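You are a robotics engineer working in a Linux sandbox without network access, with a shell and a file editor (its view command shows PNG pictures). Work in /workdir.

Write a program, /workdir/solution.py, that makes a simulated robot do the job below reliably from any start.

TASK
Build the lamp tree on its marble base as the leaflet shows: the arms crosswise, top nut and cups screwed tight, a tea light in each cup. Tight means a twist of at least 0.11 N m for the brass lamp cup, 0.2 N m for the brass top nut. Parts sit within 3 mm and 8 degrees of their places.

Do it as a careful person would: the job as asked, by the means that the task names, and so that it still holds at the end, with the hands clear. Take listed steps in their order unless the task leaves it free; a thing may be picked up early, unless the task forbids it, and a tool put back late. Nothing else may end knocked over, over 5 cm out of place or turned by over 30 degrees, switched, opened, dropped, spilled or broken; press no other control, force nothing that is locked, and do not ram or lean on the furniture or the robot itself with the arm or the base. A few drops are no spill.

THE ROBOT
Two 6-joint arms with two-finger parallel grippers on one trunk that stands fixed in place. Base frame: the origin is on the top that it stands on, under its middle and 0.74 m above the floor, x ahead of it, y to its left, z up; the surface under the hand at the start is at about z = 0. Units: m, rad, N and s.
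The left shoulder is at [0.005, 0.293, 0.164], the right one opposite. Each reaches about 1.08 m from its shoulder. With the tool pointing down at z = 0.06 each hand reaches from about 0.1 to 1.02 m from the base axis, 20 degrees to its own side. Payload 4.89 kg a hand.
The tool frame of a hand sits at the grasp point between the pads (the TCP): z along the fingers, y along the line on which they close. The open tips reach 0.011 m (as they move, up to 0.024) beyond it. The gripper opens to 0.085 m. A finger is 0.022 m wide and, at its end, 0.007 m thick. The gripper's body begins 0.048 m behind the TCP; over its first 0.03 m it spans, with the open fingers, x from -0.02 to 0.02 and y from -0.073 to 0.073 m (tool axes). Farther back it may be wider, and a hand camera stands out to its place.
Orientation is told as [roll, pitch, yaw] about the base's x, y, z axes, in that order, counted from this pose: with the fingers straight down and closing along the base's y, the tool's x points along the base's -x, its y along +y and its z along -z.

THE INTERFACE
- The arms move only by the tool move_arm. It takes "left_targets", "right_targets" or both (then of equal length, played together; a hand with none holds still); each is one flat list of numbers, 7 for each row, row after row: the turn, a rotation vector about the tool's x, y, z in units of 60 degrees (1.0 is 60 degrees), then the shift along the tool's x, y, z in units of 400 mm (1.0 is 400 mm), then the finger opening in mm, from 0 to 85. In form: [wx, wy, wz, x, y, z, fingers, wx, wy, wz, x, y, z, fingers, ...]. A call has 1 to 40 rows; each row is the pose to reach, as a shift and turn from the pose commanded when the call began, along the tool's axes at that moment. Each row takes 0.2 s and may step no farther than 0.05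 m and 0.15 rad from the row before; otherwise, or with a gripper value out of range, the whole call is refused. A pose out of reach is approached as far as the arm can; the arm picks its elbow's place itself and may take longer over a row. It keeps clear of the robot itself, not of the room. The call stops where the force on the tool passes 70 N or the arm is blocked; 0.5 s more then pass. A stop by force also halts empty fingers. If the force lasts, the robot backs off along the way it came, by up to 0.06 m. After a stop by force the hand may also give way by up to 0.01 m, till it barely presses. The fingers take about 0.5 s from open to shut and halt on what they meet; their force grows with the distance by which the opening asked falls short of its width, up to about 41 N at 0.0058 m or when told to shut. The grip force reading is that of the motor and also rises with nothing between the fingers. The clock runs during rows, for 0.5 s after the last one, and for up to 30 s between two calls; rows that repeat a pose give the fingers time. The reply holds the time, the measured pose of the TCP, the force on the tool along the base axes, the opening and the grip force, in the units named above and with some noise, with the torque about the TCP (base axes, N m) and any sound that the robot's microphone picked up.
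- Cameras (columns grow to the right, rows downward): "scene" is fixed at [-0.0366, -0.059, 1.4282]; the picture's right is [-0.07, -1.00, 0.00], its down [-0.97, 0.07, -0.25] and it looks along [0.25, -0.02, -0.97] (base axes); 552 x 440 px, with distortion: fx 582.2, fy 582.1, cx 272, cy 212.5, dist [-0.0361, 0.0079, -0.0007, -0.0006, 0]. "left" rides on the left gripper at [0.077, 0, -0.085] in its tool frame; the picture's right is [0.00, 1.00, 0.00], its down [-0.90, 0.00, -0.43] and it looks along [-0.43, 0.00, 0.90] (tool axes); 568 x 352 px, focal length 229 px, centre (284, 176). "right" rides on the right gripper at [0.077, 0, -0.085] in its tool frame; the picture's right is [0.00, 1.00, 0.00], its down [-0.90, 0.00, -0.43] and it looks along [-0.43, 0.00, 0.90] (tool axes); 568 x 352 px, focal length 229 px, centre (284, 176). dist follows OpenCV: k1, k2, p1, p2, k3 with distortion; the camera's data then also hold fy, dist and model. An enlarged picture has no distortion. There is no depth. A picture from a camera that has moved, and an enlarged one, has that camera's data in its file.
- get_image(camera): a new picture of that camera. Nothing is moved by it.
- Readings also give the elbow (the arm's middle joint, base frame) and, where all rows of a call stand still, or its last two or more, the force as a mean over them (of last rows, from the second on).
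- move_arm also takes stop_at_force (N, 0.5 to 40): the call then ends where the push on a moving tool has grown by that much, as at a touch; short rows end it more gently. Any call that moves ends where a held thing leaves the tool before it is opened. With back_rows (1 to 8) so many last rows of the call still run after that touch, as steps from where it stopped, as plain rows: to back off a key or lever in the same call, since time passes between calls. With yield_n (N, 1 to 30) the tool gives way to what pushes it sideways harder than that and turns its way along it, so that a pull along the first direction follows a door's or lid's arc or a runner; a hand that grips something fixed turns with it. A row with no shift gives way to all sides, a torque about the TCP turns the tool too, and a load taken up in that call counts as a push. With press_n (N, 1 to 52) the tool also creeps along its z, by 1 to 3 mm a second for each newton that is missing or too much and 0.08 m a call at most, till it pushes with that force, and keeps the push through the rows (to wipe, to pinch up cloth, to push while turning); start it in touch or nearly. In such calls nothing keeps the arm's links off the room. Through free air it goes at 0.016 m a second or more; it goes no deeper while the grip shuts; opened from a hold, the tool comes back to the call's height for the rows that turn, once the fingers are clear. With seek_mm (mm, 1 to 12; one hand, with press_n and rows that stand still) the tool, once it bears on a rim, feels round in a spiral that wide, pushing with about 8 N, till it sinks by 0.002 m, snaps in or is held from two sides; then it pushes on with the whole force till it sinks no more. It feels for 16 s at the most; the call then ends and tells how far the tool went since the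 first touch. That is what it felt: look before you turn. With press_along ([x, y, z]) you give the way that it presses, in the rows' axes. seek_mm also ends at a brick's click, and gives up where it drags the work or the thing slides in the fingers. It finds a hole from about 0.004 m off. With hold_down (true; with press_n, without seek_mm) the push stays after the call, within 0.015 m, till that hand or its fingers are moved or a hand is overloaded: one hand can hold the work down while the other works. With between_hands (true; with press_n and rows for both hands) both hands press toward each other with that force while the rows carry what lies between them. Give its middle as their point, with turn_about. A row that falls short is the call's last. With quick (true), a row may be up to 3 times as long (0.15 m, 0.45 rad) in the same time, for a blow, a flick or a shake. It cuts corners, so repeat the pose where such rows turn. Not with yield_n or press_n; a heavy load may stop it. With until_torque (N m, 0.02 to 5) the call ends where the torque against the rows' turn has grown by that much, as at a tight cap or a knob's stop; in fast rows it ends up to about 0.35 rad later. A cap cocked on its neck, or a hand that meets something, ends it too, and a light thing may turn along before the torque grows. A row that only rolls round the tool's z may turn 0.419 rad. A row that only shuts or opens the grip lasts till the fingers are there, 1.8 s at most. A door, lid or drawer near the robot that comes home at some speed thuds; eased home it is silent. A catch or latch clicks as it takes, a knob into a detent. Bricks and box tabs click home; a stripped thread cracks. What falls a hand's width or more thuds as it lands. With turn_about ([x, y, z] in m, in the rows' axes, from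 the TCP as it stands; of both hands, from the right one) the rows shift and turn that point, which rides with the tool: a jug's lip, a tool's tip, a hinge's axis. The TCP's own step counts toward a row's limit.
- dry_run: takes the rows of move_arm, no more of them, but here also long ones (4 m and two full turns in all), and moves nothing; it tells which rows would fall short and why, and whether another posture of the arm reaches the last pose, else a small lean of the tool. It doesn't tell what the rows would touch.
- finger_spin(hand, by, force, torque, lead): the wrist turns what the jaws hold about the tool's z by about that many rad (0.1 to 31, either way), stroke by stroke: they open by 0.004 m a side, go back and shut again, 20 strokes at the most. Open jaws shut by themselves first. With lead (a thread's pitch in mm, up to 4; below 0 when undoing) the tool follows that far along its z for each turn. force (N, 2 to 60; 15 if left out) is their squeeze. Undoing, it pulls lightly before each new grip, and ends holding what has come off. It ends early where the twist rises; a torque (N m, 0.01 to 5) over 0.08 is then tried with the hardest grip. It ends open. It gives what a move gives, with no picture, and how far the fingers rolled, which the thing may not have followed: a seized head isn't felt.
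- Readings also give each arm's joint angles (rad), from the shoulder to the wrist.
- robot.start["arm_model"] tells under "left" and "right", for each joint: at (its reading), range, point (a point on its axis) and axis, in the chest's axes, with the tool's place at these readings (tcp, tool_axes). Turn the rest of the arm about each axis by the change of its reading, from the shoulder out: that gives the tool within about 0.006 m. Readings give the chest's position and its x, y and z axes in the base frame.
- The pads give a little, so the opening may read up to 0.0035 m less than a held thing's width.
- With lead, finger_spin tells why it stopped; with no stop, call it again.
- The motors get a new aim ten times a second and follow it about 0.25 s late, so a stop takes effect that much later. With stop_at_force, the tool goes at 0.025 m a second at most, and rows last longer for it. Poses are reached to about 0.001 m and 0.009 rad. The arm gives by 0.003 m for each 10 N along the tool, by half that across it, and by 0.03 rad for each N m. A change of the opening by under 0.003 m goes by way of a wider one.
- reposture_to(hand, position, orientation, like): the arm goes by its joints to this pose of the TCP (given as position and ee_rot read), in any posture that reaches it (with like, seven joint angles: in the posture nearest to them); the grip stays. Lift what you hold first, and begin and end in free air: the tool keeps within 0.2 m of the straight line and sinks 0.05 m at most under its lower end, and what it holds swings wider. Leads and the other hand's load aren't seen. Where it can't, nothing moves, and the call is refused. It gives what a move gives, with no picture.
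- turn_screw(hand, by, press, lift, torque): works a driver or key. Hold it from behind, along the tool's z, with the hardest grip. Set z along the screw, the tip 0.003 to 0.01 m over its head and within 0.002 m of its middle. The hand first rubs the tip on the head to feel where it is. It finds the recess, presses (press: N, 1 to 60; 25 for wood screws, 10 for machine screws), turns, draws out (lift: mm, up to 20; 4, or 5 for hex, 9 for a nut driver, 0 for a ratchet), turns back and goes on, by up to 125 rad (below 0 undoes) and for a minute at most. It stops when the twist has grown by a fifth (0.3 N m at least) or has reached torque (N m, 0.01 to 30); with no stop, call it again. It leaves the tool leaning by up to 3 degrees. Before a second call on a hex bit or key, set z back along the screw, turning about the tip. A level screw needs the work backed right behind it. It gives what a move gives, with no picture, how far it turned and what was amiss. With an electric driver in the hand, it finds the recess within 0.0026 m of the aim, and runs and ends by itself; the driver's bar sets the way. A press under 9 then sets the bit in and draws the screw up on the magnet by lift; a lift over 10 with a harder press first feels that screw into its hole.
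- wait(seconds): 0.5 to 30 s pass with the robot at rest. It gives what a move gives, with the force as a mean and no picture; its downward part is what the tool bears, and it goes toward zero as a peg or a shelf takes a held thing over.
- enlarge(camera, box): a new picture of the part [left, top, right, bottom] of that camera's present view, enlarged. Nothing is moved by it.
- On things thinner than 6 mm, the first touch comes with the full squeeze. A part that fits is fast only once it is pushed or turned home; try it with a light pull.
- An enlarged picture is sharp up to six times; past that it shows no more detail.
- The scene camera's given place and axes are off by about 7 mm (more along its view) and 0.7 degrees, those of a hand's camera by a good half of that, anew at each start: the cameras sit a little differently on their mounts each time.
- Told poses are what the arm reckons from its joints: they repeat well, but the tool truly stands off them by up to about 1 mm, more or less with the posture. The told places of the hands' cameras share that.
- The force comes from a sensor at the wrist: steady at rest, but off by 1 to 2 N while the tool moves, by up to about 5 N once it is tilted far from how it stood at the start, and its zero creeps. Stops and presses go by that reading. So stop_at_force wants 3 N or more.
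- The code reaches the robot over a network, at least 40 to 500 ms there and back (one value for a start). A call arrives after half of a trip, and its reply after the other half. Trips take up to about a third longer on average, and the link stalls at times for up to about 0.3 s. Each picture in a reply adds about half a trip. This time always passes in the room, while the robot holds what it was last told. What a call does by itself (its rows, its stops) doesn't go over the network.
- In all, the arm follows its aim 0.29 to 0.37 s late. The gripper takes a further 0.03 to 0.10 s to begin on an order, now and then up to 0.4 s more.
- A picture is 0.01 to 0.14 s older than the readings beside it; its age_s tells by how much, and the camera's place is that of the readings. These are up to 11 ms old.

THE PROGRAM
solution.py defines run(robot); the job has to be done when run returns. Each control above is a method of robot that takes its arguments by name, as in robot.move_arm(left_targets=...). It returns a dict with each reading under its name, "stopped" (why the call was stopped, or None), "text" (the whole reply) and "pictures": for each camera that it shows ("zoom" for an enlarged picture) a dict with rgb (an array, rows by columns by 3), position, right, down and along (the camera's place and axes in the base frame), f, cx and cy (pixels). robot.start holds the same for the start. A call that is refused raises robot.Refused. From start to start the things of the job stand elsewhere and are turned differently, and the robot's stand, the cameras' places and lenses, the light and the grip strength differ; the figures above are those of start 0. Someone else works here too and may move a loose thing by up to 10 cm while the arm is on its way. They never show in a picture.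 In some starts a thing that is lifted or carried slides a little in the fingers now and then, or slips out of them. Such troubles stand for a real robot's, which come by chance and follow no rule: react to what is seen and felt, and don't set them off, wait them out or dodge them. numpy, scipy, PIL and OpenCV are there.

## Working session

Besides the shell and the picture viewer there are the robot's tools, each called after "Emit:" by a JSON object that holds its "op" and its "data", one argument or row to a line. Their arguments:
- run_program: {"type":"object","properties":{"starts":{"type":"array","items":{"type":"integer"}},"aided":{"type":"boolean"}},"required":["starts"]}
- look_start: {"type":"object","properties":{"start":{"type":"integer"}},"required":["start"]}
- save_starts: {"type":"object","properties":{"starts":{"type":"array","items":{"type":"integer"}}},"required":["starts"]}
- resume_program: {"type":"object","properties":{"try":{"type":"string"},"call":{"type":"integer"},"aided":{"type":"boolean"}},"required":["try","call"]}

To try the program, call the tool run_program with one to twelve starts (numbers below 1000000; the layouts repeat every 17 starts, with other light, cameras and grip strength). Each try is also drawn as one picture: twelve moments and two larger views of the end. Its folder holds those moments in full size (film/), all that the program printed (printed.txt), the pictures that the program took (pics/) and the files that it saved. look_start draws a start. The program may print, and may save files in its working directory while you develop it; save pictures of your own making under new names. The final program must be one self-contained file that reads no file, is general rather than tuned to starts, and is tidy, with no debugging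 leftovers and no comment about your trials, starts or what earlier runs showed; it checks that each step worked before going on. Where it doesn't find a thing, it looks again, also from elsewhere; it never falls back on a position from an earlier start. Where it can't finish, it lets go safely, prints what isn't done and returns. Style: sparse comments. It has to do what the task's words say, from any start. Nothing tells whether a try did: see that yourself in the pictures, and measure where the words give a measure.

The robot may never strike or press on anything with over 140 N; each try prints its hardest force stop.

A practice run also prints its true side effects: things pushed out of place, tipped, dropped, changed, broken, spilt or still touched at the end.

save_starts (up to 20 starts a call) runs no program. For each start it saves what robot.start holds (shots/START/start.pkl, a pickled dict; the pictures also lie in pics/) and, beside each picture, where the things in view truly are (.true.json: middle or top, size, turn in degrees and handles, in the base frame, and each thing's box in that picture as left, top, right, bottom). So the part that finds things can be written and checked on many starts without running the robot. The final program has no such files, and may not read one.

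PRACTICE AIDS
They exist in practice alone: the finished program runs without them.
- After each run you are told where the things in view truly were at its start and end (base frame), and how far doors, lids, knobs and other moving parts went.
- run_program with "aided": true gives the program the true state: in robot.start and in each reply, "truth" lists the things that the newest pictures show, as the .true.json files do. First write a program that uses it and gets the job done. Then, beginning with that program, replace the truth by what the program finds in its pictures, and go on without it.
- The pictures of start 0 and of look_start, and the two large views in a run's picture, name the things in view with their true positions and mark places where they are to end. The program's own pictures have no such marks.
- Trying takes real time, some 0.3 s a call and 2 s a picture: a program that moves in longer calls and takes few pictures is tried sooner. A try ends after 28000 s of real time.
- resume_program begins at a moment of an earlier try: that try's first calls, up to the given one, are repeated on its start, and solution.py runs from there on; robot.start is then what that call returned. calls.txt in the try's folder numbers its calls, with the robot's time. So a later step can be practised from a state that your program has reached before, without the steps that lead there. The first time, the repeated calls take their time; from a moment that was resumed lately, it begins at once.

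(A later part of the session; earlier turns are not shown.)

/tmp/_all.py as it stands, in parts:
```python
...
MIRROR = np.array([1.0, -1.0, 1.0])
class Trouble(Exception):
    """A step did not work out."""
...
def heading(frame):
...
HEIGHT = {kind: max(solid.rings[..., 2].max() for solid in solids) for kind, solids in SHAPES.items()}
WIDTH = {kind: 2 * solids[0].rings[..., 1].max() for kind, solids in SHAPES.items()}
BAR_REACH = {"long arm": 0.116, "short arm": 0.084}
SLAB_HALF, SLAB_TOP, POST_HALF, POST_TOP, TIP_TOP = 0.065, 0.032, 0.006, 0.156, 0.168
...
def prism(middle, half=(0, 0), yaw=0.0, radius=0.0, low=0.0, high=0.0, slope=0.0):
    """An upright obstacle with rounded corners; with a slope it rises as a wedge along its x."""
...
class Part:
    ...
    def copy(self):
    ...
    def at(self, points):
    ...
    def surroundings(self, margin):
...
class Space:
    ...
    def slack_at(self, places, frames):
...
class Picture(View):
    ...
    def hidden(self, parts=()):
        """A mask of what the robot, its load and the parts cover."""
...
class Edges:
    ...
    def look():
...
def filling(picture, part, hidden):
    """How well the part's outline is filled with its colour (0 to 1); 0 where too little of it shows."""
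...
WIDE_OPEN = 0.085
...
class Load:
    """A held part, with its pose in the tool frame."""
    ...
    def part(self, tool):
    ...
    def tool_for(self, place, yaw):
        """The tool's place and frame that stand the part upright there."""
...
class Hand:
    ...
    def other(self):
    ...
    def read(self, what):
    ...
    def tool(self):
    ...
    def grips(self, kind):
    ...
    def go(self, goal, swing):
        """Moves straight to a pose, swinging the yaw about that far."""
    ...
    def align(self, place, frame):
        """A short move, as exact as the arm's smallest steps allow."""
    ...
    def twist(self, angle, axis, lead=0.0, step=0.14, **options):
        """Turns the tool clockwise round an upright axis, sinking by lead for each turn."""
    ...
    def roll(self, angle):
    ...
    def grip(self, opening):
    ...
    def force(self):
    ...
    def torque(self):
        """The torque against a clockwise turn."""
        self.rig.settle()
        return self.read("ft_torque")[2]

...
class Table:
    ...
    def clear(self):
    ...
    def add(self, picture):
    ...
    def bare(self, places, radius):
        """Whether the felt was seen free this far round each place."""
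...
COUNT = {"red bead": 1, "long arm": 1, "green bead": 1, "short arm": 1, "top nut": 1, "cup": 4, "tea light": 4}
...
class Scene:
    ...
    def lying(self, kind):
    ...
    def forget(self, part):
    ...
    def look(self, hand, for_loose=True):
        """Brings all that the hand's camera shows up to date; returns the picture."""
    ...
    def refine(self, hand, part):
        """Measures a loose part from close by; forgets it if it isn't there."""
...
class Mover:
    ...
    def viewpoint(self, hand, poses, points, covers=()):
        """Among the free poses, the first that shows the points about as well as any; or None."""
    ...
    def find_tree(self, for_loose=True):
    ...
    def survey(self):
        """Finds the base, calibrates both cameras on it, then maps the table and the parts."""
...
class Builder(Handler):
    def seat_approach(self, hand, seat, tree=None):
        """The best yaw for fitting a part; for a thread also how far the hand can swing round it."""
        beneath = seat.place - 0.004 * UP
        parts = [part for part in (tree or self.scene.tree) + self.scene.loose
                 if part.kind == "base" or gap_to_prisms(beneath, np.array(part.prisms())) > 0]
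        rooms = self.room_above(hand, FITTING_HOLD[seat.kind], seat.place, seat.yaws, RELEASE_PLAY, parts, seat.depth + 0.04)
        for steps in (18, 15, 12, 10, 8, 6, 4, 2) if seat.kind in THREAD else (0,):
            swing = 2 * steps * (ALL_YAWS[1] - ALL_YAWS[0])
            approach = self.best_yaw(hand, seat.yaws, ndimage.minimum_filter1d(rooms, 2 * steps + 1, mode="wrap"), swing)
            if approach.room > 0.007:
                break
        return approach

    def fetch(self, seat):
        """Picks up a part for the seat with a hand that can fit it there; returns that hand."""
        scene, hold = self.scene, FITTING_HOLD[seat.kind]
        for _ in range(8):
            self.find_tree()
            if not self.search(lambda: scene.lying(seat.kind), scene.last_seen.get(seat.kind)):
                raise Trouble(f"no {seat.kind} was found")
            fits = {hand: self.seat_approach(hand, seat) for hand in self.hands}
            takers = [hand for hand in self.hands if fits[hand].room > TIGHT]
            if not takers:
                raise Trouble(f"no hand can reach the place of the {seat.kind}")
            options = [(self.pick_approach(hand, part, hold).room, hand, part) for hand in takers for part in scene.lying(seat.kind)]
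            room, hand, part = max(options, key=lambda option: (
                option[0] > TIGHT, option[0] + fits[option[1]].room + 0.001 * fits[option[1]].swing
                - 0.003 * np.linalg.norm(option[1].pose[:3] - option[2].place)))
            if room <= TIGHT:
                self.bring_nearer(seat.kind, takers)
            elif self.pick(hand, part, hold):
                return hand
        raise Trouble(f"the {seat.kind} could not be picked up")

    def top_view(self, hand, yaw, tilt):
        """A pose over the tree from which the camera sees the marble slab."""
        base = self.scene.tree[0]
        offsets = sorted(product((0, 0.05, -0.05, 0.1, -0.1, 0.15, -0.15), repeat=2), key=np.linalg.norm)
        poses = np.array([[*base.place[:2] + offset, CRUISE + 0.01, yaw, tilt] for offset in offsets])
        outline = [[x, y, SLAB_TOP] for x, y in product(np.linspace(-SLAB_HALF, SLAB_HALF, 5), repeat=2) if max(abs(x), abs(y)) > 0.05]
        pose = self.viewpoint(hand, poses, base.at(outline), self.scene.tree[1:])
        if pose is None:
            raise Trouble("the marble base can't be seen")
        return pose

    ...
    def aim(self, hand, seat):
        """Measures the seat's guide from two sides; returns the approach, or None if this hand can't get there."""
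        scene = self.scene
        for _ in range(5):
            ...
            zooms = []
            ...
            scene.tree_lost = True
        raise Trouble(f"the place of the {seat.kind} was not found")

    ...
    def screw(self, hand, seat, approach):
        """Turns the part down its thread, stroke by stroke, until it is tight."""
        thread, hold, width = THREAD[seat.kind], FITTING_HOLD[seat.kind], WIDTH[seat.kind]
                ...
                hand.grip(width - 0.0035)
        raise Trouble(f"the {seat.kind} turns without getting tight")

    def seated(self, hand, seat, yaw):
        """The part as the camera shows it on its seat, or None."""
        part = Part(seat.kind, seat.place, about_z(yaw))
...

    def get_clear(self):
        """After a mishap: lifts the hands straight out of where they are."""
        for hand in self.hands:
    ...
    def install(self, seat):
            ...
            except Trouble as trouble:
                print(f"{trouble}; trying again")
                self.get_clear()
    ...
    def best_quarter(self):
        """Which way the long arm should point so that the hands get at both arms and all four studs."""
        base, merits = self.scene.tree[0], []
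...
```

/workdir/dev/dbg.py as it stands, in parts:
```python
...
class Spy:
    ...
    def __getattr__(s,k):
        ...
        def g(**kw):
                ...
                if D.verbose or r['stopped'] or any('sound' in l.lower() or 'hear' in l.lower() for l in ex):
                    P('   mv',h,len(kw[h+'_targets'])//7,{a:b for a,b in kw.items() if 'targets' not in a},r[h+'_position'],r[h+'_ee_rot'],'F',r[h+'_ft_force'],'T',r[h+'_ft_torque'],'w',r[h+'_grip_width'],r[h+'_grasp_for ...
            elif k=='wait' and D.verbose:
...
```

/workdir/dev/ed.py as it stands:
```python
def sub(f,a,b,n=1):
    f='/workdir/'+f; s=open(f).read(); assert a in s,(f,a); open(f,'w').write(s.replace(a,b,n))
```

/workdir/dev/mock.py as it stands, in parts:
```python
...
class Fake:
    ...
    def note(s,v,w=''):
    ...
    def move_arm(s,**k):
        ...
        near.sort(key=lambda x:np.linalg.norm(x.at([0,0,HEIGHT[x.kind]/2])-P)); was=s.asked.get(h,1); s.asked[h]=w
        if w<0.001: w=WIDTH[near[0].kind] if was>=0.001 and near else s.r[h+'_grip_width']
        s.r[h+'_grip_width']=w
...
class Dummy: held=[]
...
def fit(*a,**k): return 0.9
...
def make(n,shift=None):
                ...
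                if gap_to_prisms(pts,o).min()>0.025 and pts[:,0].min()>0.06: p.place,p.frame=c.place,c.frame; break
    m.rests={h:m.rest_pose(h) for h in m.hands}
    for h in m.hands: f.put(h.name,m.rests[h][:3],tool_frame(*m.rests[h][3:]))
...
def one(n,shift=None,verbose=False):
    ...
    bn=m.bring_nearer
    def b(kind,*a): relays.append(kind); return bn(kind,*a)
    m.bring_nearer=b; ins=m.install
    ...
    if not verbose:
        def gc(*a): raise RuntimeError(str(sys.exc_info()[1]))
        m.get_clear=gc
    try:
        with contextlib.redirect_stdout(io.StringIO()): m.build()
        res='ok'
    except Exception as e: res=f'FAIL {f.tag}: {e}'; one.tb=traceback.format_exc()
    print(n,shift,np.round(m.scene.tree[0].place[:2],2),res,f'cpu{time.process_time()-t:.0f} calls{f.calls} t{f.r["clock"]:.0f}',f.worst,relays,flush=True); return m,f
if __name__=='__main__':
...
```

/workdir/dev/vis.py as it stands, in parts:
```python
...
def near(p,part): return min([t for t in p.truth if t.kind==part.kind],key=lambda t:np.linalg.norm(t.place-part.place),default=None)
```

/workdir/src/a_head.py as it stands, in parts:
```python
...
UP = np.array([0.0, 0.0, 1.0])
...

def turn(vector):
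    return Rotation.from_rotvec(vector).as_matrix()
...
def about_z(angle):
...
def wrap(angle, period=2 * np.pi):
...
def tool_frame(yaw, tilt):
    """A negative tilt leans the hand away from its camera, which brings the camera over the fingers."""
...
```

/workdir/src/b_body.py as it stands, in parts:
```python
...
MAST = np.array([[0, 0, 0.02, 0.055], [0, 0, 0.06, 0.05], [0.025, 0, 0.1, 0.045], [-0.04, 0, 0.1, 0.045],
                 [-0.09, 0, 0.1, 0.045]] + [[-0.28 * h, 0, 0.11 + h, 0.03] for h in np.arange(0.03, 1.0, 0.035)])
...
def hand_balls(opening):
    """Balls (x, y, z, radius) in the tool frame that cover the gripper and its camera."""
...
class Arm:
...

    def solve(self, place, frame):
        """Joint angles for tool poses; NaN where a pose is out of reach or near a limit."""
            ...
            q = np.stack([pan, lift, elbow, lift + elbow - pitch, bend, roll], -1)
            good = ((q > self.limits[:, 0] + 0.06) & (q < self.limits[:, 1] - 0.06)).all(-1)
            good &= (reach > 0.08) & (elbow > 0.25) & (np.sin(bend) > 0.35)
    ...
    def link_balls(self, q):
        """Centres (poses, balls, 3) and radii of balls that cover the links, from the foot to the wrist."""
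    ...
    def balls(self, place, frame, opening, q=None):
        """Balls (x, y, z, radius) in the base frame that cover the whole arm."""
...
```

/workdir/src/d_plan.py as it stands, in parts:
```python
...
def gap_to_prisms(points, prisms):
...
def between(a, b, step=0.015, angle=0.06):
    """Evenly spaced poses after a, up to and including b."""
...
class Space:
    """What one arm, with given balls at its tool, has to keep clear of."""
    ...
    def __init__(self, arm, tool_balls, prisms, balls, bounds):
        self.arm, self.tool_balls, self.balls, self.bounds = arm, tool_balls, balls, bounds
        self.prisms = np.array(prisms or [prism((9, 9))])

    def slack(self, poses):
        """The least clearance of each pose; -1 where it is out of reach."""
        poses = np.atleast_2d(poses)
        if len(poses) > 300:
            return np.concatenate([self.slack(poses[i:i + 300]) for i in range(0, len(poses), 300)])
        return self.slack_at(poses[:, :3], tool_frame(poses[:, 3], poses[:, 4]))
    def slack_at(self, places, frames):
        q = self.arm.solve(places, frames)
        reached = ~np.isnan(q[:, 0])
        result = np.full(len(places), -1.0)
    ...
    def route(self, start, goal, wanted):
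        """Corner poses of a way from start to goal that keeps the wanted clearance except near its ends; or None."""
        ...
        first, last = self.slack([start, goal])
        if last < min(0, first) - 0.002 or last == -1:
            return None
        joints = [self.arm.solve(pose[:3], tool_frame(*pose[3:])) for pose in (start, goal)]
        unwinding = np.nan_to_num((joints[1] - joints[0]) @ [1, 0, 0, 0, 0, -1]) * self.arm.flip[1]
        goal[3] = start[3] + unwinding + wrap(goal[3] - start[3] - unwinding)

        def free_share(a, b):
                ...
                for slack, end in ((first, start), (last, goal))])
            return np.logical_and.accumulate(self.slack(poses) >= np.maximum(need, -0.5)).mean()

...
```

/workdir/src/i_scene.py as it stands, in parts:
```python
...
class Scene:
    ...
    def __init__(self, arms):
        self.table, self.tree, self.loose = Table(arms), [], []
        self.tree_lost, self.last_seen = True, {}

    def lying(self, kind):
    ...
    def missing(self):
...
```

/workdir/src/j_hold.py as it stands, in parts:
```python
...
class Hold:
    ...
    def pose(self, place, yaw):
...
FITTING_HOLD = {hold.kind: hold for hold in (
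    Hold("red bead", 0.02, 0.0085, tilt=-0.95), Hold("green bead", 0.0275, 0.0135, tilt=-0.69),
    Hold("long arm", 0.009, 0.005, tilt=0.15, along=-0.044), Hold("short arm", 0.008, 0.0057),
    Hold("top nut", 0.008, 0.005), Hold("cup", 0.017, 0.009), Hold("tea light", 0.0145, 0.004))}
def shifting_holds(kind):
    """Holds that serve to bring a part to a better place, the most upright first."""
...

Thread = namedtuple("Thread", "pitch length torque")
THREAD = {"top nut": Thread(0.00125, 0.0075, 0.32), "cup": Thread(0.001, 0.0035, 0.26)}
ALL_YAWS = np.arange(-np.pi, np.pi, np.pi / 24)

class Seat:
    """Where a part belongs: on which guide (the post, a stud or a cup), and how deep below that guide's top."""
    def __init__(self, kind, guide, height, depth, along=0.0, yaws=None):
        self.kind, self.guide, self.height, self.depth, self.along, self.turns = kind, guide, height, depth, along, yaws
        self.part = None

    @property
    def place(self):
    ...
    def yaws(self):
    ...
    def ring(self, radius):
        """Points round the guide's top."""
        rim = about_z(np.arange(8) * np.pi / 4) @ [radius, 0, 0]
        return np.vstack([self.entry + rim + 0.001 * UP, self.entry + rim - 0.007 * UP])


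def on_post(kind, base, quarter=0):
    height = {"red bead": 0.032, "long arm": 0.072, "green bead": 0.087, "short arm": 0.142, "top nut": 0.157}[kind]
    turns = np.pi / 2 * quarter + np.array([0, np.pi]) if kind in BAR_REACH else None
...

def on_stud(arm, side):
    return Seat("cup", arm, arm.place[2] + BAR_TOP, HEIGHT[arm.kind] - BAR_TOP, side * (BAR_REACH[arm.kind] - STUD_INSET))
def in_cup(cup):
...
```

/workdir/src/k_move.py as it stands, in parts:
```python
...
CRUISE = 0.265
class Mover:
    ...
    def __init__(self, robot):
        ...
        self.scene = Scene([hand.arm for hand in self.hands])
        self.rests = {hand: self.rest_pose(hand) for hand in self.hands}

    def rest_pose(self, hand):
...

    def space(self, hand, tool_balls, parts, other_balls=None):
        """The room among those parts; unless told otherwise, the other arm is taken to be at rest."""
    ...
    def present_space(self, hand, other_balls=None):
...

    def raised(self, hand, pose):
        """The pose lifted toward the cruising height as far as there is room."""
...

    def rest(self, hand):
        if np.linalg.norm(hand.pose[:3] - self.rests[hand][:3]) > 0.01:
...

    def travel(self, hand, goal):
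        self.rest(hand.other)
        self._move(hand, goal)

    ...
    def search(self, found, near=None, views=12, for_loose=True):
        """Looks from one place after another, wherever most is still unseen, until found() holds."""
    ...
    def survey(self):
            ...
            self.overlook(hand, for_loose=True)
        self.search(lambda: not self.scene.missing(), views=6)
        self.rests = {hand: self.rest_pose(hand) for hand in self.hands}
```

```bash
cd /workdir && cat > /tmp/e.py <<'EOF'
exec(open('/workdir/dev/ed.py').read())
# --- planning
sub('src/d_plan.py','''        self.prisms = np.array(prisms or [prism((9, 9))])
''','''        self.prisms = np.array(prisms or [prism((9, 9))])
        # The shoulder's housing sweeps low over the table, so a tree near it bars all that lies beyond.
        pans, housing = np.arange(1.5, -3, -0.05), 6
        centres, radii = arm.link_balls(np.outer(pans, [1, 0, 0, 0, 0, 0]))
        barred = gap_to_prisms(centres[:, housing], self.prisms) < radii[housing] + self.LINK_MARGIN + 0.004
        self.least_pan = pans[barred].max(initial=-4)
''')
sub('src/d_plan.py','reached = ~np.isnan(q[:, 0])','reached = q[:, 0] > self.least_pan')
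sub('src/d_plan.py','''        if last < min(0, first) - 0.002 or last == -1:
            return None
''','''        first = 0 if first == -1 else max(first, -0.02)
        if last < min(0, first) - 0.002:
            return None
''')
sub('src/d_plan.py','self.slack(poses) >= np.maximum(need, -0.5)','self.slack(poses) >= need')
sub('src/d_plan.py','''        joints = [self.arm.solve(pose[:3], tool_frame(*pose[3:])) for pose in (start, goal)]
        unwinding = np.nan_to_num((joints[1] - joints[0]) @ [1, 0, 0, 0, 0, -1]) * self.arm.flip[1]
''','''        joints = [self.arm.solve(pose[:3], tool_frame(*pose[3:]), margin=-1) for pose in (start, goal)]
        unwinding = np.nan_to_num((joints[1] - joints[0]) @ [1, 0, 0, 0, 0, -1]) * self.arm.flip[1]
''')
sub('src/b_body.py','def solve(self, place, frame):','def solve(self, place, frame, margin=0.06):')
sub('src/b_body.py','((q > self.limits[:, 0] + 0.06) & (q < self.limits[:, 1] - 0.06))','((q > self.limits[:, 0] + margin) & (q < self.limits[:, 1] - margin))')

# --- seats
s=open('/workdir/src/j_hold.py').read()
s=s.replace('''Thread = namedtuple("Thread", "pitch length torque")
THREAD = {"top nut": Thread(0.00125, 0.0075, 0.32), "cup": Thread(0.001, 0.0035, 0.26)}
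''','''Thread = namedtuple("Thread", "pitch length needed ample step")
THREAD = {"top nut": Thread(0.00125, 0.0075, 0.2, 0.33, 0.07), "cup": Thread(0.001, 0.0035, 0.11, 0.24, 0.035)}
POST_LEVELS = {"red bead": 0.032, "long arm": 0.072, "green bead": 0.087, "short arm": 0.142, "top nut": 0.157}
''')
s=s.replace('''        self.part = None

''','''        self.standing_out = THREAD[kind].length if kind in THREAD else 0.0
        self.part = None

''')
s=s.replace('''        return np.vstack([self.entry + rim + 0.001 * UP, self.entry + rim - 0.007 * UP])
''','''        return np.vstack([self.entry + rim + 0.001 * UP, self.entry + rim - 0.007 * UP])

    def stand_in(self):
        return Part(self.kind, self.place, about_z(self.yaws[0]))
''')
i=s.index('def on_post'); j=s.index('def on_stud')
s=s[:i]+'''def on_post(kind, base, quarter):
    """quarter tells along which of the slab's edges the long arm runs."""
    turns = np.pi / 2 * (quarter + (kind == "short arm")) + np.array([0, np.pi]) if kind in BAR_REACH else None
    return Seat(kind, base, POST_LEVELS[kind], TIP_TOP - POST_LEVELS[kind], yaws=turns)


'''+s[j:]+'''

def planned_seats(base, quarter):
    """All seats in the leaflet's order, with stand-ins for their guides."""
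    posts = [on_post(kind, base, quarter) for kind in POST_LEVELS]
    studs = [on_stud(seat.stand_in(), side) for seat in posts if seat.kind in BAR_REACH for side in (-1, 1)]
    return posts + studs + [in_cup(seat.stand_in()) for seat in studs]
'''
open('/workdir/src/j_hold.py','w').write(s)

sub('src/i_scene.py','''        self.tree_lost, self.last_seen = True, {}
''','''        self.tree_lost, self.last_seen, self.quarter = True, {}, None

    def finished_tree(self):
        """The tree as it will stand, as far as that is decided."""
        if self.quarter is None:
            return self.tree
        return self.tree + [seat.stand_in() for seat in planned_seats(self.tree[0], self.quarter)[len(self.tree) - 1:]]
''')

# --- moving
s=open('/workdir/src/k_move.py').read()
i=s.index('        self.rests = {hand: self.rest_pose'); j=s.index('    def space(self')
s=s[:i]+'''        self.rests = {}
        self.choose_rests()

    def choose_rests(self):
        table = self.scene.table
        prisms = table.prisms + [prism for part in self.scene.finished_tree() for prism in part.prisms()]
        for hand in self.hands:
            poses = np.array([[0.33, -y * hand.arm.flip[1], 0.55, 0, 0] for y in np.arange(0.48, 0.1, -0.02)])
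            slack = Space(hand.arm, hand_balls(WIDE_OPEN), prisms, MAST, table.bounds).slack(poses)
            self.rests[hand] = poses[np.argmax(np.minimum(slack, 0.025))]

'''+s[j:]
i=s.index('    def raised(self'); j=s.index('    def rest(self')
s=s[:i]+'''    def raised(self, hand, pose, top=CRUISE):
        """The pose lifted toward that height as far as there is room."""
        poses = between(pose, np.r_[pose[:2], max(pose[2], top), pose[3:]])
        own, *slack = self.present_space(hand).slack(np.vstack([pose, poses]))
        return np.vstack([pose, poses[np.logical_and.accumulate(slack >= np.clip(own - 0.002, -0.05, 0.008))]])[-1]

    def _way(self, hand, start, goal):
        space, rest = self.present_space(hand, hand.other.balls()), self.rests[hand]
        for wanted in (0.018, 0.008):
            corners = space.route(start, goal, wanted)
            if corners:
                return corners
        back = space.route(start, rest, 0.006)
        forth = back and space.route(back[-1], goal, 0.006)
        if not forth:
            raise NoWay(f"the {hand.name} arm has no clear way")
        return back + forth

    def _move(self, hand, goal):
        """Long ways lead over the top of the tree, wherever it may stand by then."""
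        far = np.linalg.norm(goal[:2] - hand.pose[:2]) > 0.13 or abs(wrap(goal[3] - hand.pose[3])) > 0.8
        for aim in [self.raised(hand, hand.pose), self.raised(hand, goal)] * int(far) + [goal]:
            last = hand.pose
            if np.abs(wrap(aim - last)).max() > 0.004:
                for corner in self._way(hand, last, aim):
                    hand.go(corner, corner[3] - last[3])
                    last = corner

'''+s[j:]
s=s.replace('''    def travel(self, hand, goal):
''','''    def travel(self, hand, goal):
        self.choose_rests()
''')
s=s.replace('''        self.rests = {hand: self.rest_pose(hand) for hand in self.hands}
''','')
s=s.replace('''        self.search(lambda: not self.scene.missing(), views=6)
''','''        self.search(lambda: not self.scene.missing(), views=6)
        self.choose_rests()
''')
open('/workdir/src/k_move.py','w').write(s)
sub('src/a_head.py','''def turn(vector):''','''class NoWay(Trouble):
    """An arm can't get to a pose."""


def turn(vector):''')
EOF
python /tmp/e.py; grep -n "rests\|rest_pose" src/*.py
```

```text
src/k_move.py:9:    """Moves one hand at a time while the other rests aloft."""
src/k_move.py:15:        self.rests = {}
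src/k_move.py:16:        self.choose_rests()
src/k_move.py:18:    def choose_rests(self):
src/k_move.py:24:            self.rests[hand] = poses[np.argmax(np.minimum(slack, 0.025))]
src/k_move.py:29:            rest = self.rests[hand.other]
src/k_move.py:46:        space, rest = self.present_space(hand, hand.other.balls()), self.rests[hand]
src/k_move.py:68:        if np.linalg.norm(hand.pose[:3] - self.rests[hand][:3]) > 0.01:
src/k_move.py:69:            self._move(hand, self.rests[hand])
src/k_move.py:72:        self.choose_rests()
src/k_move.py:150:        self.choose_rests()
src/l_handle.py:75:        """Lets the load down until it rests at that height, giving way to what guides it over the given depth."""
```

```bash
cd /workdir && cat > src/l_handle.py <<'EOF'


# ---------------------------------------------------------------- picking up and putting down

HOVER, PICK_PLAY, RELEASE_PLAY = 0.06, 0.016, 0.009
TIGHT, ROOMY = 0.003, 0.012
SIDE_GIVE = 0.00015  # metres for each newton
Approach = namedtuple("Approach", "room yaw swing")


class Handler(Mover):
    def __init__(self, robot):
        super().__init__(robot)
        self.dead_ends = set()

    def room_above(self, hand, hold, place, yaws, play, parts, rise=HOVER):
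        """For each yaw, the least clearance on the way straight down to the place."""
        heights = np.linspace(0, rise, int(rise / 0.035) + 2)
        poses = np.vstack([hold.poses(place + height * UP, yaws) for height in heights])
        return self.space(hand, hand_balls(WIDTH[hold.kind] + play), parts).slack(poses).reshape(len(heights), -1).min(0)

    @staticmethod
    def best_yaw(hand, yaws, rooms, swing=0.0):
        best = np.argmax(np.minimum(rooms, ROOMY) + 0.02 * np.minimum(rooms, 0.03) - 0.0003 * abs(wrap(yaws - hand.pose[3])))
        return Approach(min(rooms[best], ROOMY), yaws[best], swing)

    def pick_approach(self, hand, part, hold, rises=(CRUISE, HOVER), tree=None):
        """The best yaw for taking a part, with the way above it free for the first of the rises that allows one."""
        yaws = heading(part.frame) + np.array([0, np.pi]) if part.kind in BAR_REACH else ALL_YAWS
        others = [other for other in (tree or self.scene.tree) + self.scene.loose if other is not part]
        for rise in rises:
            approach = self.best_yaw(hand, yaws, self.room_above(hand, hold, part.place, yaws, PICK_PLAY, others, rise))
            if approach.room > TIGHT:
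                break
        return approach._replace(room=-1) if (hand, hold.tilt, part) in self.dead_ends else approach

    def come_over(self, hand, part, hold):
        """Returns the yaw at which the hand then hovers, or None if the part isn't where it can be taken so."""
        scene, yaw = self.scene, self.pick_approach(hand, part, hold).yaw
        self.travel(hand, self.raised(hand, hold.pose(part.place + HOVER * UP, yaw)))
        scene.look(hand)
        for _ in range(3):
            approach, expected = self.pick_approach(hand, part, hold), part.place
            if part not in scene.loose or scene.tree_lost or approach.room <= TIGHT:
                break
            self.travel(hand, hold.pose(expected + HOVER * UP, approach.yaw))
            if scene.refine(hand, part) and np.linalg.norm(part.place - expected) < 0.004:
                return approach.yaw + (wrap(heading(part.frame) - approach.yaw, np.pi) if part.kind in BAR_REACH else 0)
        return None

    @staticmethod
    def reach_down(hand, hold, place, yaw):
        """Brings the open fingers straight down round a part."""
        target, frame = hold.pose(place, yaw)[:3], tool_frame(yaw, hold.tilt)
        hand.align(np.r_[target[:2], hand.pose[2]], frame)
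        if hand.shift(target - hand.tool[0], step=0.004, stop_at_force=5):
            raise Trouble(f"the fingers met something beside the {hold.kind}")
        hand.align(target, frame)

    def pick(self, hand, part, hold):
        """Returns False if the part turns out not to lie where it can be taken so."""
        hand.grip(WIDTH[part.kind] + PICK_PLAY)
        try:
            yaw = self.come_over(hand, part, hold)
        except NoWay:
            self.dead_ends.add((hand, hold.tilt, part))
            return False
        if yaw is None:
            return False
        self.scene.forget(part)
        self.reach_down(hand, hold, part.place, yaw)
        hand.grip(0.0)
        if not hand.grips(part.kind):
            raise Trouble(f"the fingers missed the {part.kind}")
        hand.load = Load(Part(part.kind, part.place, about_z(yaw)), hold, hand.tool)
        pose = hand.pose
        hand.shift(max(self.raised(hand, pose, pose[2] + HOVER)[2] - pose[2], 0.01) * UP)
        return True

    def inspect(self, hand):
        """Measures how the load sits in the fingers; returns whether the picture shows that clearly."""
        load = hand.load
        part, frame = load.part(hand.tool), hand.tool[1]
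        zoom = hand.picture(part.surroundings(0.008))
        zoom.held, trials = [], []
        for shift, nod, lean in ((0.0015, 0.02, 0.004), (0.005, 0.1, 0.004), (0.012, 0.3, 0.004), (0.005, 0.1, 0.12)):
            trial = part.copy()
            doubt = [shift, 0.0004, shift, lean, nod, lean]
            support = fit([trial], [zoom], doubt, axes=frame, pivot=part.at(load.hold.touch))
            trials.append((support - 10 * np.linalg.norm(trial.place - part.place) - 0.4 * lean, support, trial))
        _, support, part = max(trials, key=lambda trial: trial[0])
        if support > 0.5:
            load.note(part, hand.tool)
        return support > 0.5

    def lower(self, hand, height, depth):
        """Lets the load down toward that height, giving way to what guides it over the given depth.

        Returns how far above that height it comes to rest.
        """
        unloaded, jams = hand.force(), 0
        gap = hand.load.part(hand.tool).place[2] - height
        while jams < 4:
            if 0.012 < gap < depth - 0.016:
                way, step = min(gap - 0.006, 0.05), 0.004
            else:
                way, step = np.clip(gap + 0.003, 0.003, 0.022), 0.001
            stopped = hand.shift(-way * UP, step=step, stop_at_force=4 + jams)
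            push = hand.force() - unloaded
            gap = hand.load.part(hand.tool).place[2] - height
            if gap < 0.0018 and (stopped or push[2] > 2):
                break
            if gap < -0.007:
                raise Trouble(f"the {hand.load.kind} found nothing to rest on")
            jams += bool(stopped)
            if stopped or np.linalg.norm(push[:2]) > 1:
                hand.shift(SIDE_GIVE * np.r_[push[:2], 2 * max(push[2], 0)])
        return gap

    def let_go(self, hand, kind, rise):
        hand.load = None
        hand.grip(WIDTH[kind] + RELEASE_PLAY)
        hand.shift(rise * UP)

    def free_spot(self, hand, hold, takers):
        """A place and yaw at which the hand can stand a part so that one of the takers can pick it up for fitting."""
        table, parts = self.scene.table, self.scene.finished_tree() + self.scene.loose
        prisms = np.array(table.prisms + [prism for part in parts for prism in part.prisms()])
        prisms[:, 6] = 0
        places = table.POINTS[24::5, ::5].reshape(-1, 3)
        places = places[table.bare(places, 0.035)]
        gaps = gap_to_prisms(places, prisms)
        cost = np.linalg.norm(places[:, :2] - hand.pose[:2], axis=1) - 4 * np.minimum(gaps, 0.07) + 2 * np.maximum(0.3 - places[:, 0], 0)
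        outline = about_z(ALL_YAWS) @ Part(hold.kind, np.zeros(3)).balls()[:, :3].T * [[1], [1], [0]]
        order = np.argsort(cost)
        for place in places[np.r_[order[:150:3], order[150::9]]]:
            points = (place + outline.transpose(0, 2, 1)).reshape(-1, 3)
            free = table.bare(points, 0.024) & (gap_to_prisms(points, prisms) > 0.035)
            rooms = np.where(free.reshape(len(ALL_YAWS), -1).all(1), 1.0, -1.0)
            if rooms.max() > 0:
                rooms = np.minimum(rooms, self.room_above(hand, hold, place, ALL_YAWS, RELEASE_PLAY, parts, CRUISE))
            if rooms.max() > 0.01 and takers:
                fitting = FITTING_HOLD[hold.kind]
                again = np.max([self.room_above(taker, fitting, place, ALL_YAWS, PICK_PLAY, parts, CRUISE) for taker in takers], 0)
                either_way = np.maximum(again, np.roll(again, len(again) // 2))
                rooms = np.minimum(rooms, either_way if hold.kind in BAR_REACH else again.max())
            if rooms.max() > 0.01:
                return place, self.best_yaw(hand, ALL_YAWS, rooms).yaw
        return None

    def set_down(self, hand, takers=()):
        load, checked = hand.load, None
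        for _ in range(4):
            spot = self.free_spot(hand, load.hold, takers) or self.free_spot(hand, load.hold, ())
            if spot is None:
                raise Trouble(f"there is no free place for the {load.kind}")
            if checked is not None and np.linalg.norm(spot[0] - checked) < 0.06:
                break
            self.travel(hand, self.raised(hand, load.hold.pose(spot[0] + HOVER * UP, spot[1])))
            self.scene.look(hand)
            checked = spot[0]
        place, yaw = spot
        self.travel(hand, load.hold.pose(place + HOVER * UP, yaw))
        self.inspect(hand)
        hand.align(*load.tool_for(place + 0.02 * UP, yaw))
        self.lower(hand, 0.0, 0.0)
        self.scene.loose.append(Part(load.kind, place, about_z(yaw)))
        self.let_go(hand, load.kind, HOVER)

    def bring_nearer(self, parts, takers):
        """Moves one of some like parts to where a taker can pick it up for fitting; False if no hand can."""
        for rise, least in ((CRUISE, 0.008), (HOVER, TIGHT)):
            for hold, hand in product(shifting_holds(parts[0].kind), self.hands):
                part = next((part for part in parts if self.pick_approach(hand, part, hold, [rise]).room > least), None)
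                if part and self.free_spot(hand, hold, takers):
                    if self.pick(hand, part, hold):
                        self.set_down(hand, takers)
                    return True
        return False

    def rescue(self):
        """Brings nearer the parts that the finished tree would put out of reach."""
        def within_reach(part, tree):
            return any(self.pick_approach(hand, part, hold, [HOVER], tree).room > TIGHT
                       for hold, hand in product(shifting_holds(part.kind), self.hands))

        for _ in range(len(self.scene.loose)):
            stranded = (part for part in list(self.scene.loose) if not within_reach(part, self.scene.finished_tree()))
            if not any(self.bring_nearer([part], self.hands) for part in stranded):
                return
EOF
cat > src/m_build.py <<'EOF'


# ---------------------------------------------------------------- the job

SNUG = 0.12  # N m


class Builder(Handler):
    def __init__(self, robot):
        super().__init__(robot)
        self.done = []

    def around(self, seat, tree=None):
        """What the hand has to keep clear of at a seat: all but the part and the one it rests on."""
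        beneath = seat.place - 0.004 * UP
        return [part for part in (tree or self.scene.tree) + self.scene.loose
                if part is not seat.part and (part.kind == "base" or gap_to_prisms(beneath, np.array(part.prisms())) > 0)]

    def seat_approach(self, hand, seat, tree=None):
        """The best yaw for fitting a part; for a thread also how far the hand can swing round it."""
        rooms = self.room_above(hand, FITTING_HOLD[seat.kind], seat.place, seat.yaws, RELEASE_PLAY, self.around(seat, tree), seat.clear)
        for steps in (18, 15, 12, 10, 8, 6, 4, 2) if seat.kind in THREAD else (0,):
            swing = 2 * steps * (ALL_YAWS[1] - ALL_YAWS[0])
            approach = self.best_yaw(hand, seat.yaws, ndimage.minimum_filter1d(rooms, 2 * steps + 1, mode="wrap"), swing)
            if approach.room > 0.007:
                break
        return approach

    def fitters(self, seat):
        """The hands that get at the seat, with their approaches."""
        self.find_tree()
        approaches = {hand: self.seat_approach(hand, seat) for hand in self.hands}
        approaches = {hand: approach for hand, approach in approaches.items() if approach.room > TIGHT}
        if not approaches:
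            raise Trouble(f"no hand can reach the place of the {seat.kind}")
        return approaches

    def fetch(self, seat):
        """Picks up a part for the seat with a hand that can fit it there; returns that hand."""
        scene, hold = self.scene, FITTING_HOLD[seat.kind]

        def best_choice(rise):
            choices = []
            for (hand, at_seat), part in product(fitters.items(), scene.lying(seat.kind)):
                room = self.pick_approach(hand, part, hold, [rise]).room
                merit = room + at_seat.room + 0.001 * at_seat.swing - 0.003 * np.linalg.norm(hand.pose[:3] - part.place)
                choices += [(merit, hand, part)] * (room > TIGHT)
            return max(choices, key=lambda choice: choice[0])[1:] if choices else None

        for _ in range(8):
            if not self.search(lambda: scene.lying(seat.kind), scene.last_seen.get(seat.kind)):
                raise Trouble(f"no {seat.kind} was found")
            fitters = self.fitters(seat)
            choice = best_choice(CRUISE)
            if choice is None and self.bring_nearer(scene.lying(seat.kind), list(fitters)):
                continue
            choice = choice or best_choice(HOVER)
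            if choice is None:
                raise Trouble(f"no hand can get at the {seat.kind}")
            if self.pick(*choice, hold):
                return choice[0]
        raise Trouble(f"the {seat.kind} could not be picked up")

    def top_view(self, hand, yaw, tilt):
        """A pose over the tree from which the camera sees the marble slab."""
        base = self.scene.tree[0]
        offsets = sorted(product((0, 0.05, -0.05, 0.1, -0.1, 0.15, -0.15), repeat=2), key=np.linalg.norm)
        outline = [[x, y, SLAB_TOP] for x, y in product(np.linspace(-SLAB_HALF, SLAB_HALF, 5), repeat=2) if max(abs(x), abs(y)) > 0.05]
        for lean, swing in product((tilt, -0.3), (0, 0.5, -0.5, 1, -1, 1.7, -1.7, 2.5, -2.5)):
            poses = np.array([[*base.place[:2] + offset, CRUISE + 0.01, yaw + swing, lean] for offset in offsets])
            pose = self.viewpoint(hand, poses, base.at(outline), self.scene.tree[1:])
            if pose is not None:
                return pose
        raise Trouble("the marble base can't be seen")

    def side_views(self, hand, seat, yaw):
        """Up to two poses beside the one for fitting, from which the camera sees the guide's top past the load."""
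        offsets = sorted(product((0.02, 0.04, 0, -0.02, -0.04, 0.06), (0.04, 0.025, 0.055, 0.07, 0), (0.03, 0.06, 0.1)),
                         key=lambda offset: abs(offset[1] - 0.04) + offset[2] + 0.4 * abs(offset[0] - 0.02))
        points = seat.ring(0.024 if seat.guide.kind == "cup" else 0.012)
        covers, views = [part for part in self.scene.tree if part is not seat.guide], []
        for swing, side in product((0, 0.4, -0.4, 0.9, -0.9), (MIRROR, 1)):
            places = seat.entry + (side * np.array(offsets)) @ about_z(yaw + swing).T
            poses = np.array([FITTING_HOLD[seat.kind].pose(place, yaw + swing) for place in places])
            pose = self.viewpoint(hand, poses, points, covers)
            if pose is not None and all(np.linalg.norm(hand.view(pose).eye - hand.view(view).eye) > 0.035 for view in views):
                views.append(pose)
            if len(views) == 2:
                break
        return views

    def come_over_tree(self, hand, seat):
        """Sees from above where the tree stands now; returns the approach, or None if this hand can't get to the seat."""
        scene = self.scene
        for _ in range(5):
            approach, expected = self.fitters(seat).get(hand), seat.place
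            if approach is None:
                return None
            self.travel(hand, self.top_view(hand, approach.yaw, FITTING_HOLD[seat.kind].tilt))
            picture = scene.look(hand)
            if not scene.tree_lost and np.linalg.norm(seat.place - expected) < 0.005:
                fit(scene.tree, [picture], [0.007, 0.007, 0, 0, 0, 0.04])
                return approach
        raise Trouble("the tree can't be made out")

    def aim(self, hand, seat):
        """Measures the seat's guide from two sides; returns the approach, or None if this hand can't get there."""
        scene, guide = self.scene, seat.guide
        for _ in range(3):
            approach, zooms = self.come_over_tree(hand, seat), []
            if approach is None:
                return None
            for pose in self.side_views(hand, seat, approach.yaw):
                self.travel(hand, pose)
                zooms.append(hand.picture(seat.ring(0.034)))
            if not zooms:
                return None
            level, covers = guide.place[2], [part for part in scene.tree if part is not guide]
            doubt = [0.004, 0.004, 0.001 * (len(zooms) > 1), 0, 0, 0.03 if guide.kind in BAR_REACH else 0.003]
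            support = fit([guide], zooms, doubt, covers, pivot=seat.entry)
            guide.place[2] = level
            if support > 0.45:
                return approach._replace(yaw=seat.yaws[np.argmin(abs(wrap(seat.yaws - approach.yaw)))])
            scene.tree_lost = True
        raise Trouble(f"the place of the {seat.kind} was not found")

    def put(self, hand, seat):
        """Brings the load onto its seat and lets go of it; returns False if it has to be taken anew for that."""
        approach, load = self.aim(hand, seat), hand.load
        if approach is None:
            return False
        self.travel(hand, load.hold.pose(seat.entry + 0.028 * UP, approach.yaw))
        if not self.inspect(hand):
            return False
        place, frame = load.tool_for(seat.entry + 0.004 * UP, approach.yaw)
        way = place - np.outer(np.linspace(0, seat.depth + 0.004, 8), UP)
        space = self.space(hand, hand_balls(WIDTH[seat.kind] + RELEASE_PLAY), self.around(seat))
        if space.slack_at(way, np.tile(frame, (len(way), 1, 1))).min() < 0:
            return False
        seat.tried, depth = True, seat.depth - seat.standing_out
        hand.align(place, frame)
        if self.lower(hand, seat.height + seat.standing_out, depth) > min(0.005, 0.6 * depth):
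            raise Trouble(f"the {seat.kind} jammed on its way down")
        if seat.kind in THREAD:
            hand.twist(approach.swing / 2, seat.place, THREAD[seat.kind].pitch, until_torque=SNUG)
        self.let_go(hand, seat.kind, seat.clear)
        return True

    def seated(self, hand, seat):
        """The part as the camera shows it on its seat, or None."""
        part = seat.stand_in()
        part.place[2] += seat.standing_out / 2
        zoom = hand.picture(part.surroundings(0.012))
        doubt = [0.0015, 0.0015, 0.004 + seat.standing_out / 2, 0, 0, 0.05 * (seat.kind in BAR_REACH)]
        support = fit([part], [zoom], doubt, [other for other in self.scene.tree if other is not seat.part])
        return part if support > 0.5 and filling(zoom, part, zoom.hidden()) > 0.45 else None

    def look_at_seat(self, seat):
        """Looks from two heights whether the part is on its seat; returns a hand that then hovers there, and the part."""
        fitters = self.fitters(seat)
        hand = max(fitters, key=lambda hand: fitters[hand].swing - np.linalg.norm(hand.pose[:3] - seat.place))
        hand.grip(WIDTH[seat.kind] + RELEASE_PLAY)
        approach = self.come_over_tree(hand, seat)
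        if approach is None:
            raise Trouble(f"the place of the {seat.kind} is out of reach")
        pose = FITTING_HOLD[seat.kind].pose(seat.place + seat.clear * UP, approach.yaw)
        for view in (self.raised(hand, pose, pose[2] + 0.04), pose):
            self.travel(hand, view)
            part = self.seated(hand, seat)
            if part:
                break
        return hand, part

    def mount(self, seat, anew):
        """Gets a part onto its seat; returns the hand, which then hovers over it. With anew, a held part is first set down."""
        for hand in self.hands:
            if hand.load and (anew or hand.load.hold is not FITTING_HOLD[seat.kind]):
                self.set_down(hand, self.hands)
        hand, part = next((hand for hand in self.hands if hand.load), None), None
        if hand is None and seat.tried:
            hand, part = self.look_at_seat(seat)
            seat.tried = part is not None
        for _ in range(4):
            if part:
                break
            if hand is None or not hand.load:
                self.rescue()
                hand = self.fetch(seat)
            if not self.put(hand, seat):
                self.set_down(hand, list(self.fitters(seat)))
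            elif (part := self.seated(hand, seat)) is None:
                break
        if part is None:
            raise Trouble(f"the {seat.kind} is not in its place")
        part.place[2] = seat.height
        seat.part = part
        self.scene.tree.append(part)
        return hand

    @staticmethod
    def tighten(hand, seat, end, felt):
        """Turns on in small steps with the hardest grip, adding each twist to felt; returns whether the part is tight.

        Fingers that slip round it before the twist is ample are turned on for a while, which works it tighter.
        """
        thread, unloaded = THREAD[seat.kind], hand.torque()
        hand.grip(0.0)
        while hand.rolled + thread.step < end:
            if hand.twist(thread.step, seat.place):
                raise Trouble(f"the hand was stopped at the {seat.kind}")
            felt.append(hand.read("ft_torque")[2] - unloaded)
            if felt[-1] > thread.ample and hand.torque() - unloaded > thread.ample:
                return True
            if len(felt) * thread.step > 3 and np.percentile(felt, 80) > 1.1 * thread.needed:
                return True
            if len(felt) * thread.step > 0.6 and max(felt) < SNUG - 0.03:
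                felt.clear()
                break
        return False

    def fasten(self, hand, seat):
        """Turns the part down its thread, stroke by stroke, until it is tight."""
        thread, hold, width = THREAD[seat.kind], FITTING_HOLD[seat.kind], WIDTH[seat.kind]
        approach = self.seat_approach(hand, seat)
        yaw = approach.yaw + approach.swing / 2
        self.travel(hand, hold.pose(seat.place + seat.clear * UP, yaw))
        self.reach_down(hand, hold, seat.place, yaw)
        first, left = hand.rolled, 2 * np.pi * thread.length / thread.pitch
        snug, felt = False, []
        while left > -25:
            if snug or felt:
                if self.tighten(hand, seat, first + approach.swing, felt):
                    break
                snug = False
            else:
                hand.grip(width - 0.0035)
                if not hand.grips(seat.kind) or hand.read("grasp_force") < 5:
                    raise Trouble(f"the {seat.kind} is not between the fingers")
                snug = hand.twist(approach.swing, seat.place, thread.pitch, until_torque=SNUG) or left < 0
            left -= max(hand.rolled - first, 0.2)
            hand.grip(width + RELEASE_PLAY)
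            hand.roll(first - hand.rolled)
            hand.align(hold.pose(seat.place, yaw)[:3], tool_frame(yaw, 0.0))
        else:
            raise Trouble(f"the {seat.kind} turns without getting tight")
        self.let_go(hand, seat.kind, seat.clear)
        part = self.seated(hand, seat)
        if part is None or part.place[2] > seat.height + 0.003:
            raise Trouble(f"the {seat.kind} is tight but not down on its seat")

    def get_clear(self):
        """After a mishap: lifts the hands straight out of where they are."""
        for hand in sorted(self.hands, key=lambda hand: hand.pose[2]):
            if hand.load and not hand.grips(hand.load.kind):
                self.scene.last_seen[hand.load.kind] = hand.load.part(hand.tool).place * [1, 1, 0]
                hand.load = None
            if not hand.load and hand.asked < min(hand.width + 0.002, WIDE_OPEN):
                hand.grip(min(hand.width + RELEASE_PLAY, WIDE_OPEN))
            rise = self.raised(hand, hand.pose)[2] - hand.pose[2]
            if rise > 0.005:
                hand.shift(rise * UP, step=0.005, stop_at_force=10)

    def persist(self, step, tries=7):
        """Does a step, going at it again after each mishap; the step is told how many there were."""
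        for mishaps in range(tries):
            try:
                if mishaps:
                    self.get_clear()
                return step(mishaps)
            except Trouble as trouble:
                if mishaps == tries - 1:
                    raise
                print(f"{trouble}; trying again")

    def install(self, seat):
        def step(mishaps):
            if seat.part and not (found := self.look_at_seat(seat))[1]:
                self.scene.tree.remove(seat.part)
                seat.part, seat.tried = None, False
            hand = found[0] if seat.part else self.mount(seat, anew=mishaps % 2 == 0)
            if seat.kind in THREAD:
                self.fasten(hand, seat)

        self.persist(step)
        self.done.append(seat.kind)
        return seat.part

    def best_quarter(self):
        """Which way the long arm should point so that the hands get at both arms and all four studs."""
        merits = []
        for quarter in (0, 1):
            tree, approaches = list(self.scene.tree), []
            for seat in planned_seats(tree[0], quarter)[1:9]:
                approaches.append([self.seat_approach(hand, seat, tree) for hand in self.hands])
                tree.append(seat.stand_in())
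            rooms = [max(min(approach.room, 0.006) for approach in pair) for pair in approaches]
            swings = [max(approach.swing * (approach.room > TIGHT) for approach in pair) for pair in approaches[4:]]
            merits.append((min(rooms), min(swings), sum(swings)))
        return int(merits[1] > merits[0])

    def build(self):
        scene = self.scene
        self.persist(lambda mishaps: self.survey(), tries=3)
        for kind in POST_LEVELS:
            if kind == "long arm":
                scene.quarter = self.best_quarter()
            self.install(on_post(kind, scene.tree[0], scene.quarter))
        arms = [part for part in scene.tree if part.kind in BAR_REACH]
        cups = [self.install(on_stud(arm, side)) for arm, side in product(arms, (-1, 1))]
        for cup in cups:
            self.install(in_cup(cup))

    def withdraw(self):
        """Sets down what is still held and takes both hands up to rest."""
        self.get_clear()
        for hand in sorted(self.hands, key=lambda hand: hand.load is None):
            if hand.load:
                self.set_down(hand)
            self.rest(hand)
EOF
cat > src/z_run.py <<'EOF'


def run(robot):
    builder = Builder(robot)
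    try:
        builder.build()
        print("The lamp tree is finished.")
    except Trouble as trouble:
        lacking = [f"{count - builder.done.count(kind)} x {kind}" for kind, count in COUNT.items() if builder.done.count(kind) < count]
        print(f"Giving up: {trouble}. Not done: {', '.join(lacking)}.")
    try:
        builder.persist(lambda mishaps: builder.withdraw(), tries=3)
    except Trouble as trouble:
        print(f"The hands are not clear: {trouble}.")
EOF
cat > /tmp/e.py <<'EOF'
exec(open('/workdir/dev/ed.py').read())
sub('src/j_hold.py','''        self.part = None
''','''        self.clear = max(depth, HEIGHT[kind]) + 0.03
        self.part, self.tried = None, False
''')
EOF
python /tmp/e.py
cat > dev/mock2.py <<'EOF'
def _fasten(s,hand,seat):
    hold=FITTING_HOLD[seat.kind]; ap=s.seat_approach(hand,seat); yaw=ap.yaw+ap.swing/2
    s.travel(hand,hold.pose(seat.place+seat.clear*UP,yaw)); s.reach_down(hand,hold,seat.place,yaw)
    keep=s.scene.tree; s.scene.tree=keep[:-1]
    hand.twist(ap.swing,seat.place); hand.roll(-ap.swing); hand.roll(0.3); s.let_go(hand,seat.kind,seat.clear); s.scene.tree=keep
    s.swings.append(round(ap.swing,1))
Builder.fasten=_fasten
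def _lower(s,hand,height,*a,**k): hand.shift((height-hand.load.part(hand.tool).place[2])*UP); return 0
Handler.lower=_lower
Builder.seated=lambda s,hand,seat:seat.stand_in()
_rd=Handler.reach_down
def rd(hand,hold,place,yaw):
    hand.rig.robot.grab=hold.kind; sc=hand.rig.robot.m.scene; keep=sc.tree
    if place[2]>0.02: sc.tree=keep[:-1]
    _rd(hand,hold,place,yaw); sc.tree=keep
Handler.reach_down=staticmethod(rd)
EOF
python - <<'EOF'
exec(open('/workdir/dev/ed.py').read())
sub('dev/mock.py',"if w<0.001: w=WIDTH[near[0].kind] if was>=0.001 and near else s.r[h+'_grip_width']","if w<0.001: w=WIDTH[s.grab] if was>=0.001 else s.r[h+'_grip_width']")
sub('dev/mock.py',"def b(kind,*a): relays.append(kind); return bn(kind,*a)","m.swings=[]\n    def b(parts,*a): r=bn(parts,*a); relays.append(parts[0].kind[:5]+('' if r else '!')); return r")
sub('dev/mock.py',"        def gc(*a): raise RuntimeError(str(sys.exc_info()[1]))\n        m.get_clear=gc","        m.persist=lambda step,tries=0:step(0)")
sub('dev/mock.py',"m.build()","m.build(); m.withdraw()")
sub('dev/mock.py',"m.rests={h:m.rest_pose(h) for h in m.hands}","m.choose_rests()")
sub('dev/mock.py',"f.worst,relays,","f.worst[0] if 'tea light' in f.worst[1] and f.worst[0]>0 else f.worst,*relays,*m.swings,list(map(len,[m.dead_ends])),")
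EOF
(python dev/mock.py 0 1 2 3 4 5 6 7 8 > /tmp/m1.txt 2>&1 &  python dev/mock.py 9 10 11 12 13 14 15 16 > /tmp/m2.txt 2>&1; wait); cat /tmp/m1.txt /tmp/m2.txt
```

```text
0 None [0.24 0.04] FAIL long arm: can't multiply sequence by non-int of type 'numpy.bool' cpu3 calls20 t33 (0.0074, ' build>install>step>mount>put>shift>send>move red bead') [0]
1 None [ 0.3  -0.02] FAIL red bead: can't multiply sequence by non-int of type 'numpy.bool' cpu1 calls0 t0 (1, '') [0]
2 None [0.32 0.1 ] FAIL red bead: can't multiply sequence by non-int of type 'numpy.bool' cpu1 calls0 t0 (1, '') [0]
3 None [ 0.37 -0.01] FAIL red bead: can't multiply sequence by non-int of type 'numpy.bool' cpu1 calls0 t0 (1, '') [0]
4 None [ 0.18 -0.04] FAIL cup: can't multiply sequence by non-int of type 'numpy.bool' cpu8 calls113 t192 (0.0024, ' build>install>step>mount>put>shift>send>move short arm') 4.7 [0]
5 None [0.28 0.03] FAIL red bead: can't multiply sequence by non-int of type 'numpy.bool' cpu1 calls0 t0 (1, '') [0]
6 None [0.35 0.05] FAIL green bead: can't multiply sequence by non-int of type 'numpy.bool' cpu5 calls38 t62 (0.0074, ' build>install>step>mount>put>shift>send>move red bead') [0]
7 None [ 0.26 -0.06] FAIL long arm: can't multiply sequence by non-int of type 'numpy.bool' cpu4 calls19 t32 (0.0074, ' build>install>step>mount>put>shift>send>move red bead') [0]
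8 None [ 0.28 -0.02] FAIL green bead: can't multiply sequence by non-int of type 'numpy.bool' cpu5 calls41 t67 (0.0074, ' build>install>step>mount>put>shift>send>move red bead') [0]
9 None [ 0.22 -0.02] FAIL green bead: can't multiply sequence by non-int of type 'numpy.bool' cpu5 calls41 t67 (0.0074, ' build>install>step>mount>put>shift>send>move red bead') [0]
10 None [0.24 0.01] FAIL long arm: can't multiply sequence by non-int of type 'numpy.bool' cpu3 calls19 t32 (0.0074, ' build>install>step>mount>put>shift>send>move red bead') [0]
11 None [0.25 0.01] FAIL red bead: can't multiply sequence by non-int of type 'numpy.bool' cpu1 calls0 t0 (1, '') [0]
12 None [ 0.29 -0.29] FAIL red bead: can't multiply sequence by non-int of type 'numpy.bool' cpu1 calls0 t0 (1, '') [0]
13 None [0.27 0.03] FAIL cup: can't multiply sequence by non-int of type 'numpy.bool' cpu8 calls111 t188 (0.0024, ' build>install>step>mount>put>shift>send>move short arm') 4.7 [0]
14 None [ 0.32 -0.06] FAIL green bead: can't multiply sequence by non-int of type 'numpy.bool' cpu4 calls40 t68 (0.0074, ' build>install>step>mount>put>shift>send>move red bead') [0]
15 None [0.26 0.09] FAIL long arm: can't multiply sequence by non-int of type 'numpy.bool' cpu2 calls20 t33 (0.0074, ' build>install>step>mount>put>shift>send>move red bead') [0]
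16 None [ 0.41 -0.03] FAIL green bead: can't multiply sequence by non-int of type 'numpy.bool' cpu5 calls39 t63 (0.0074, ' build>install>step>mount>put>shift>send>move red bead') [0]
```

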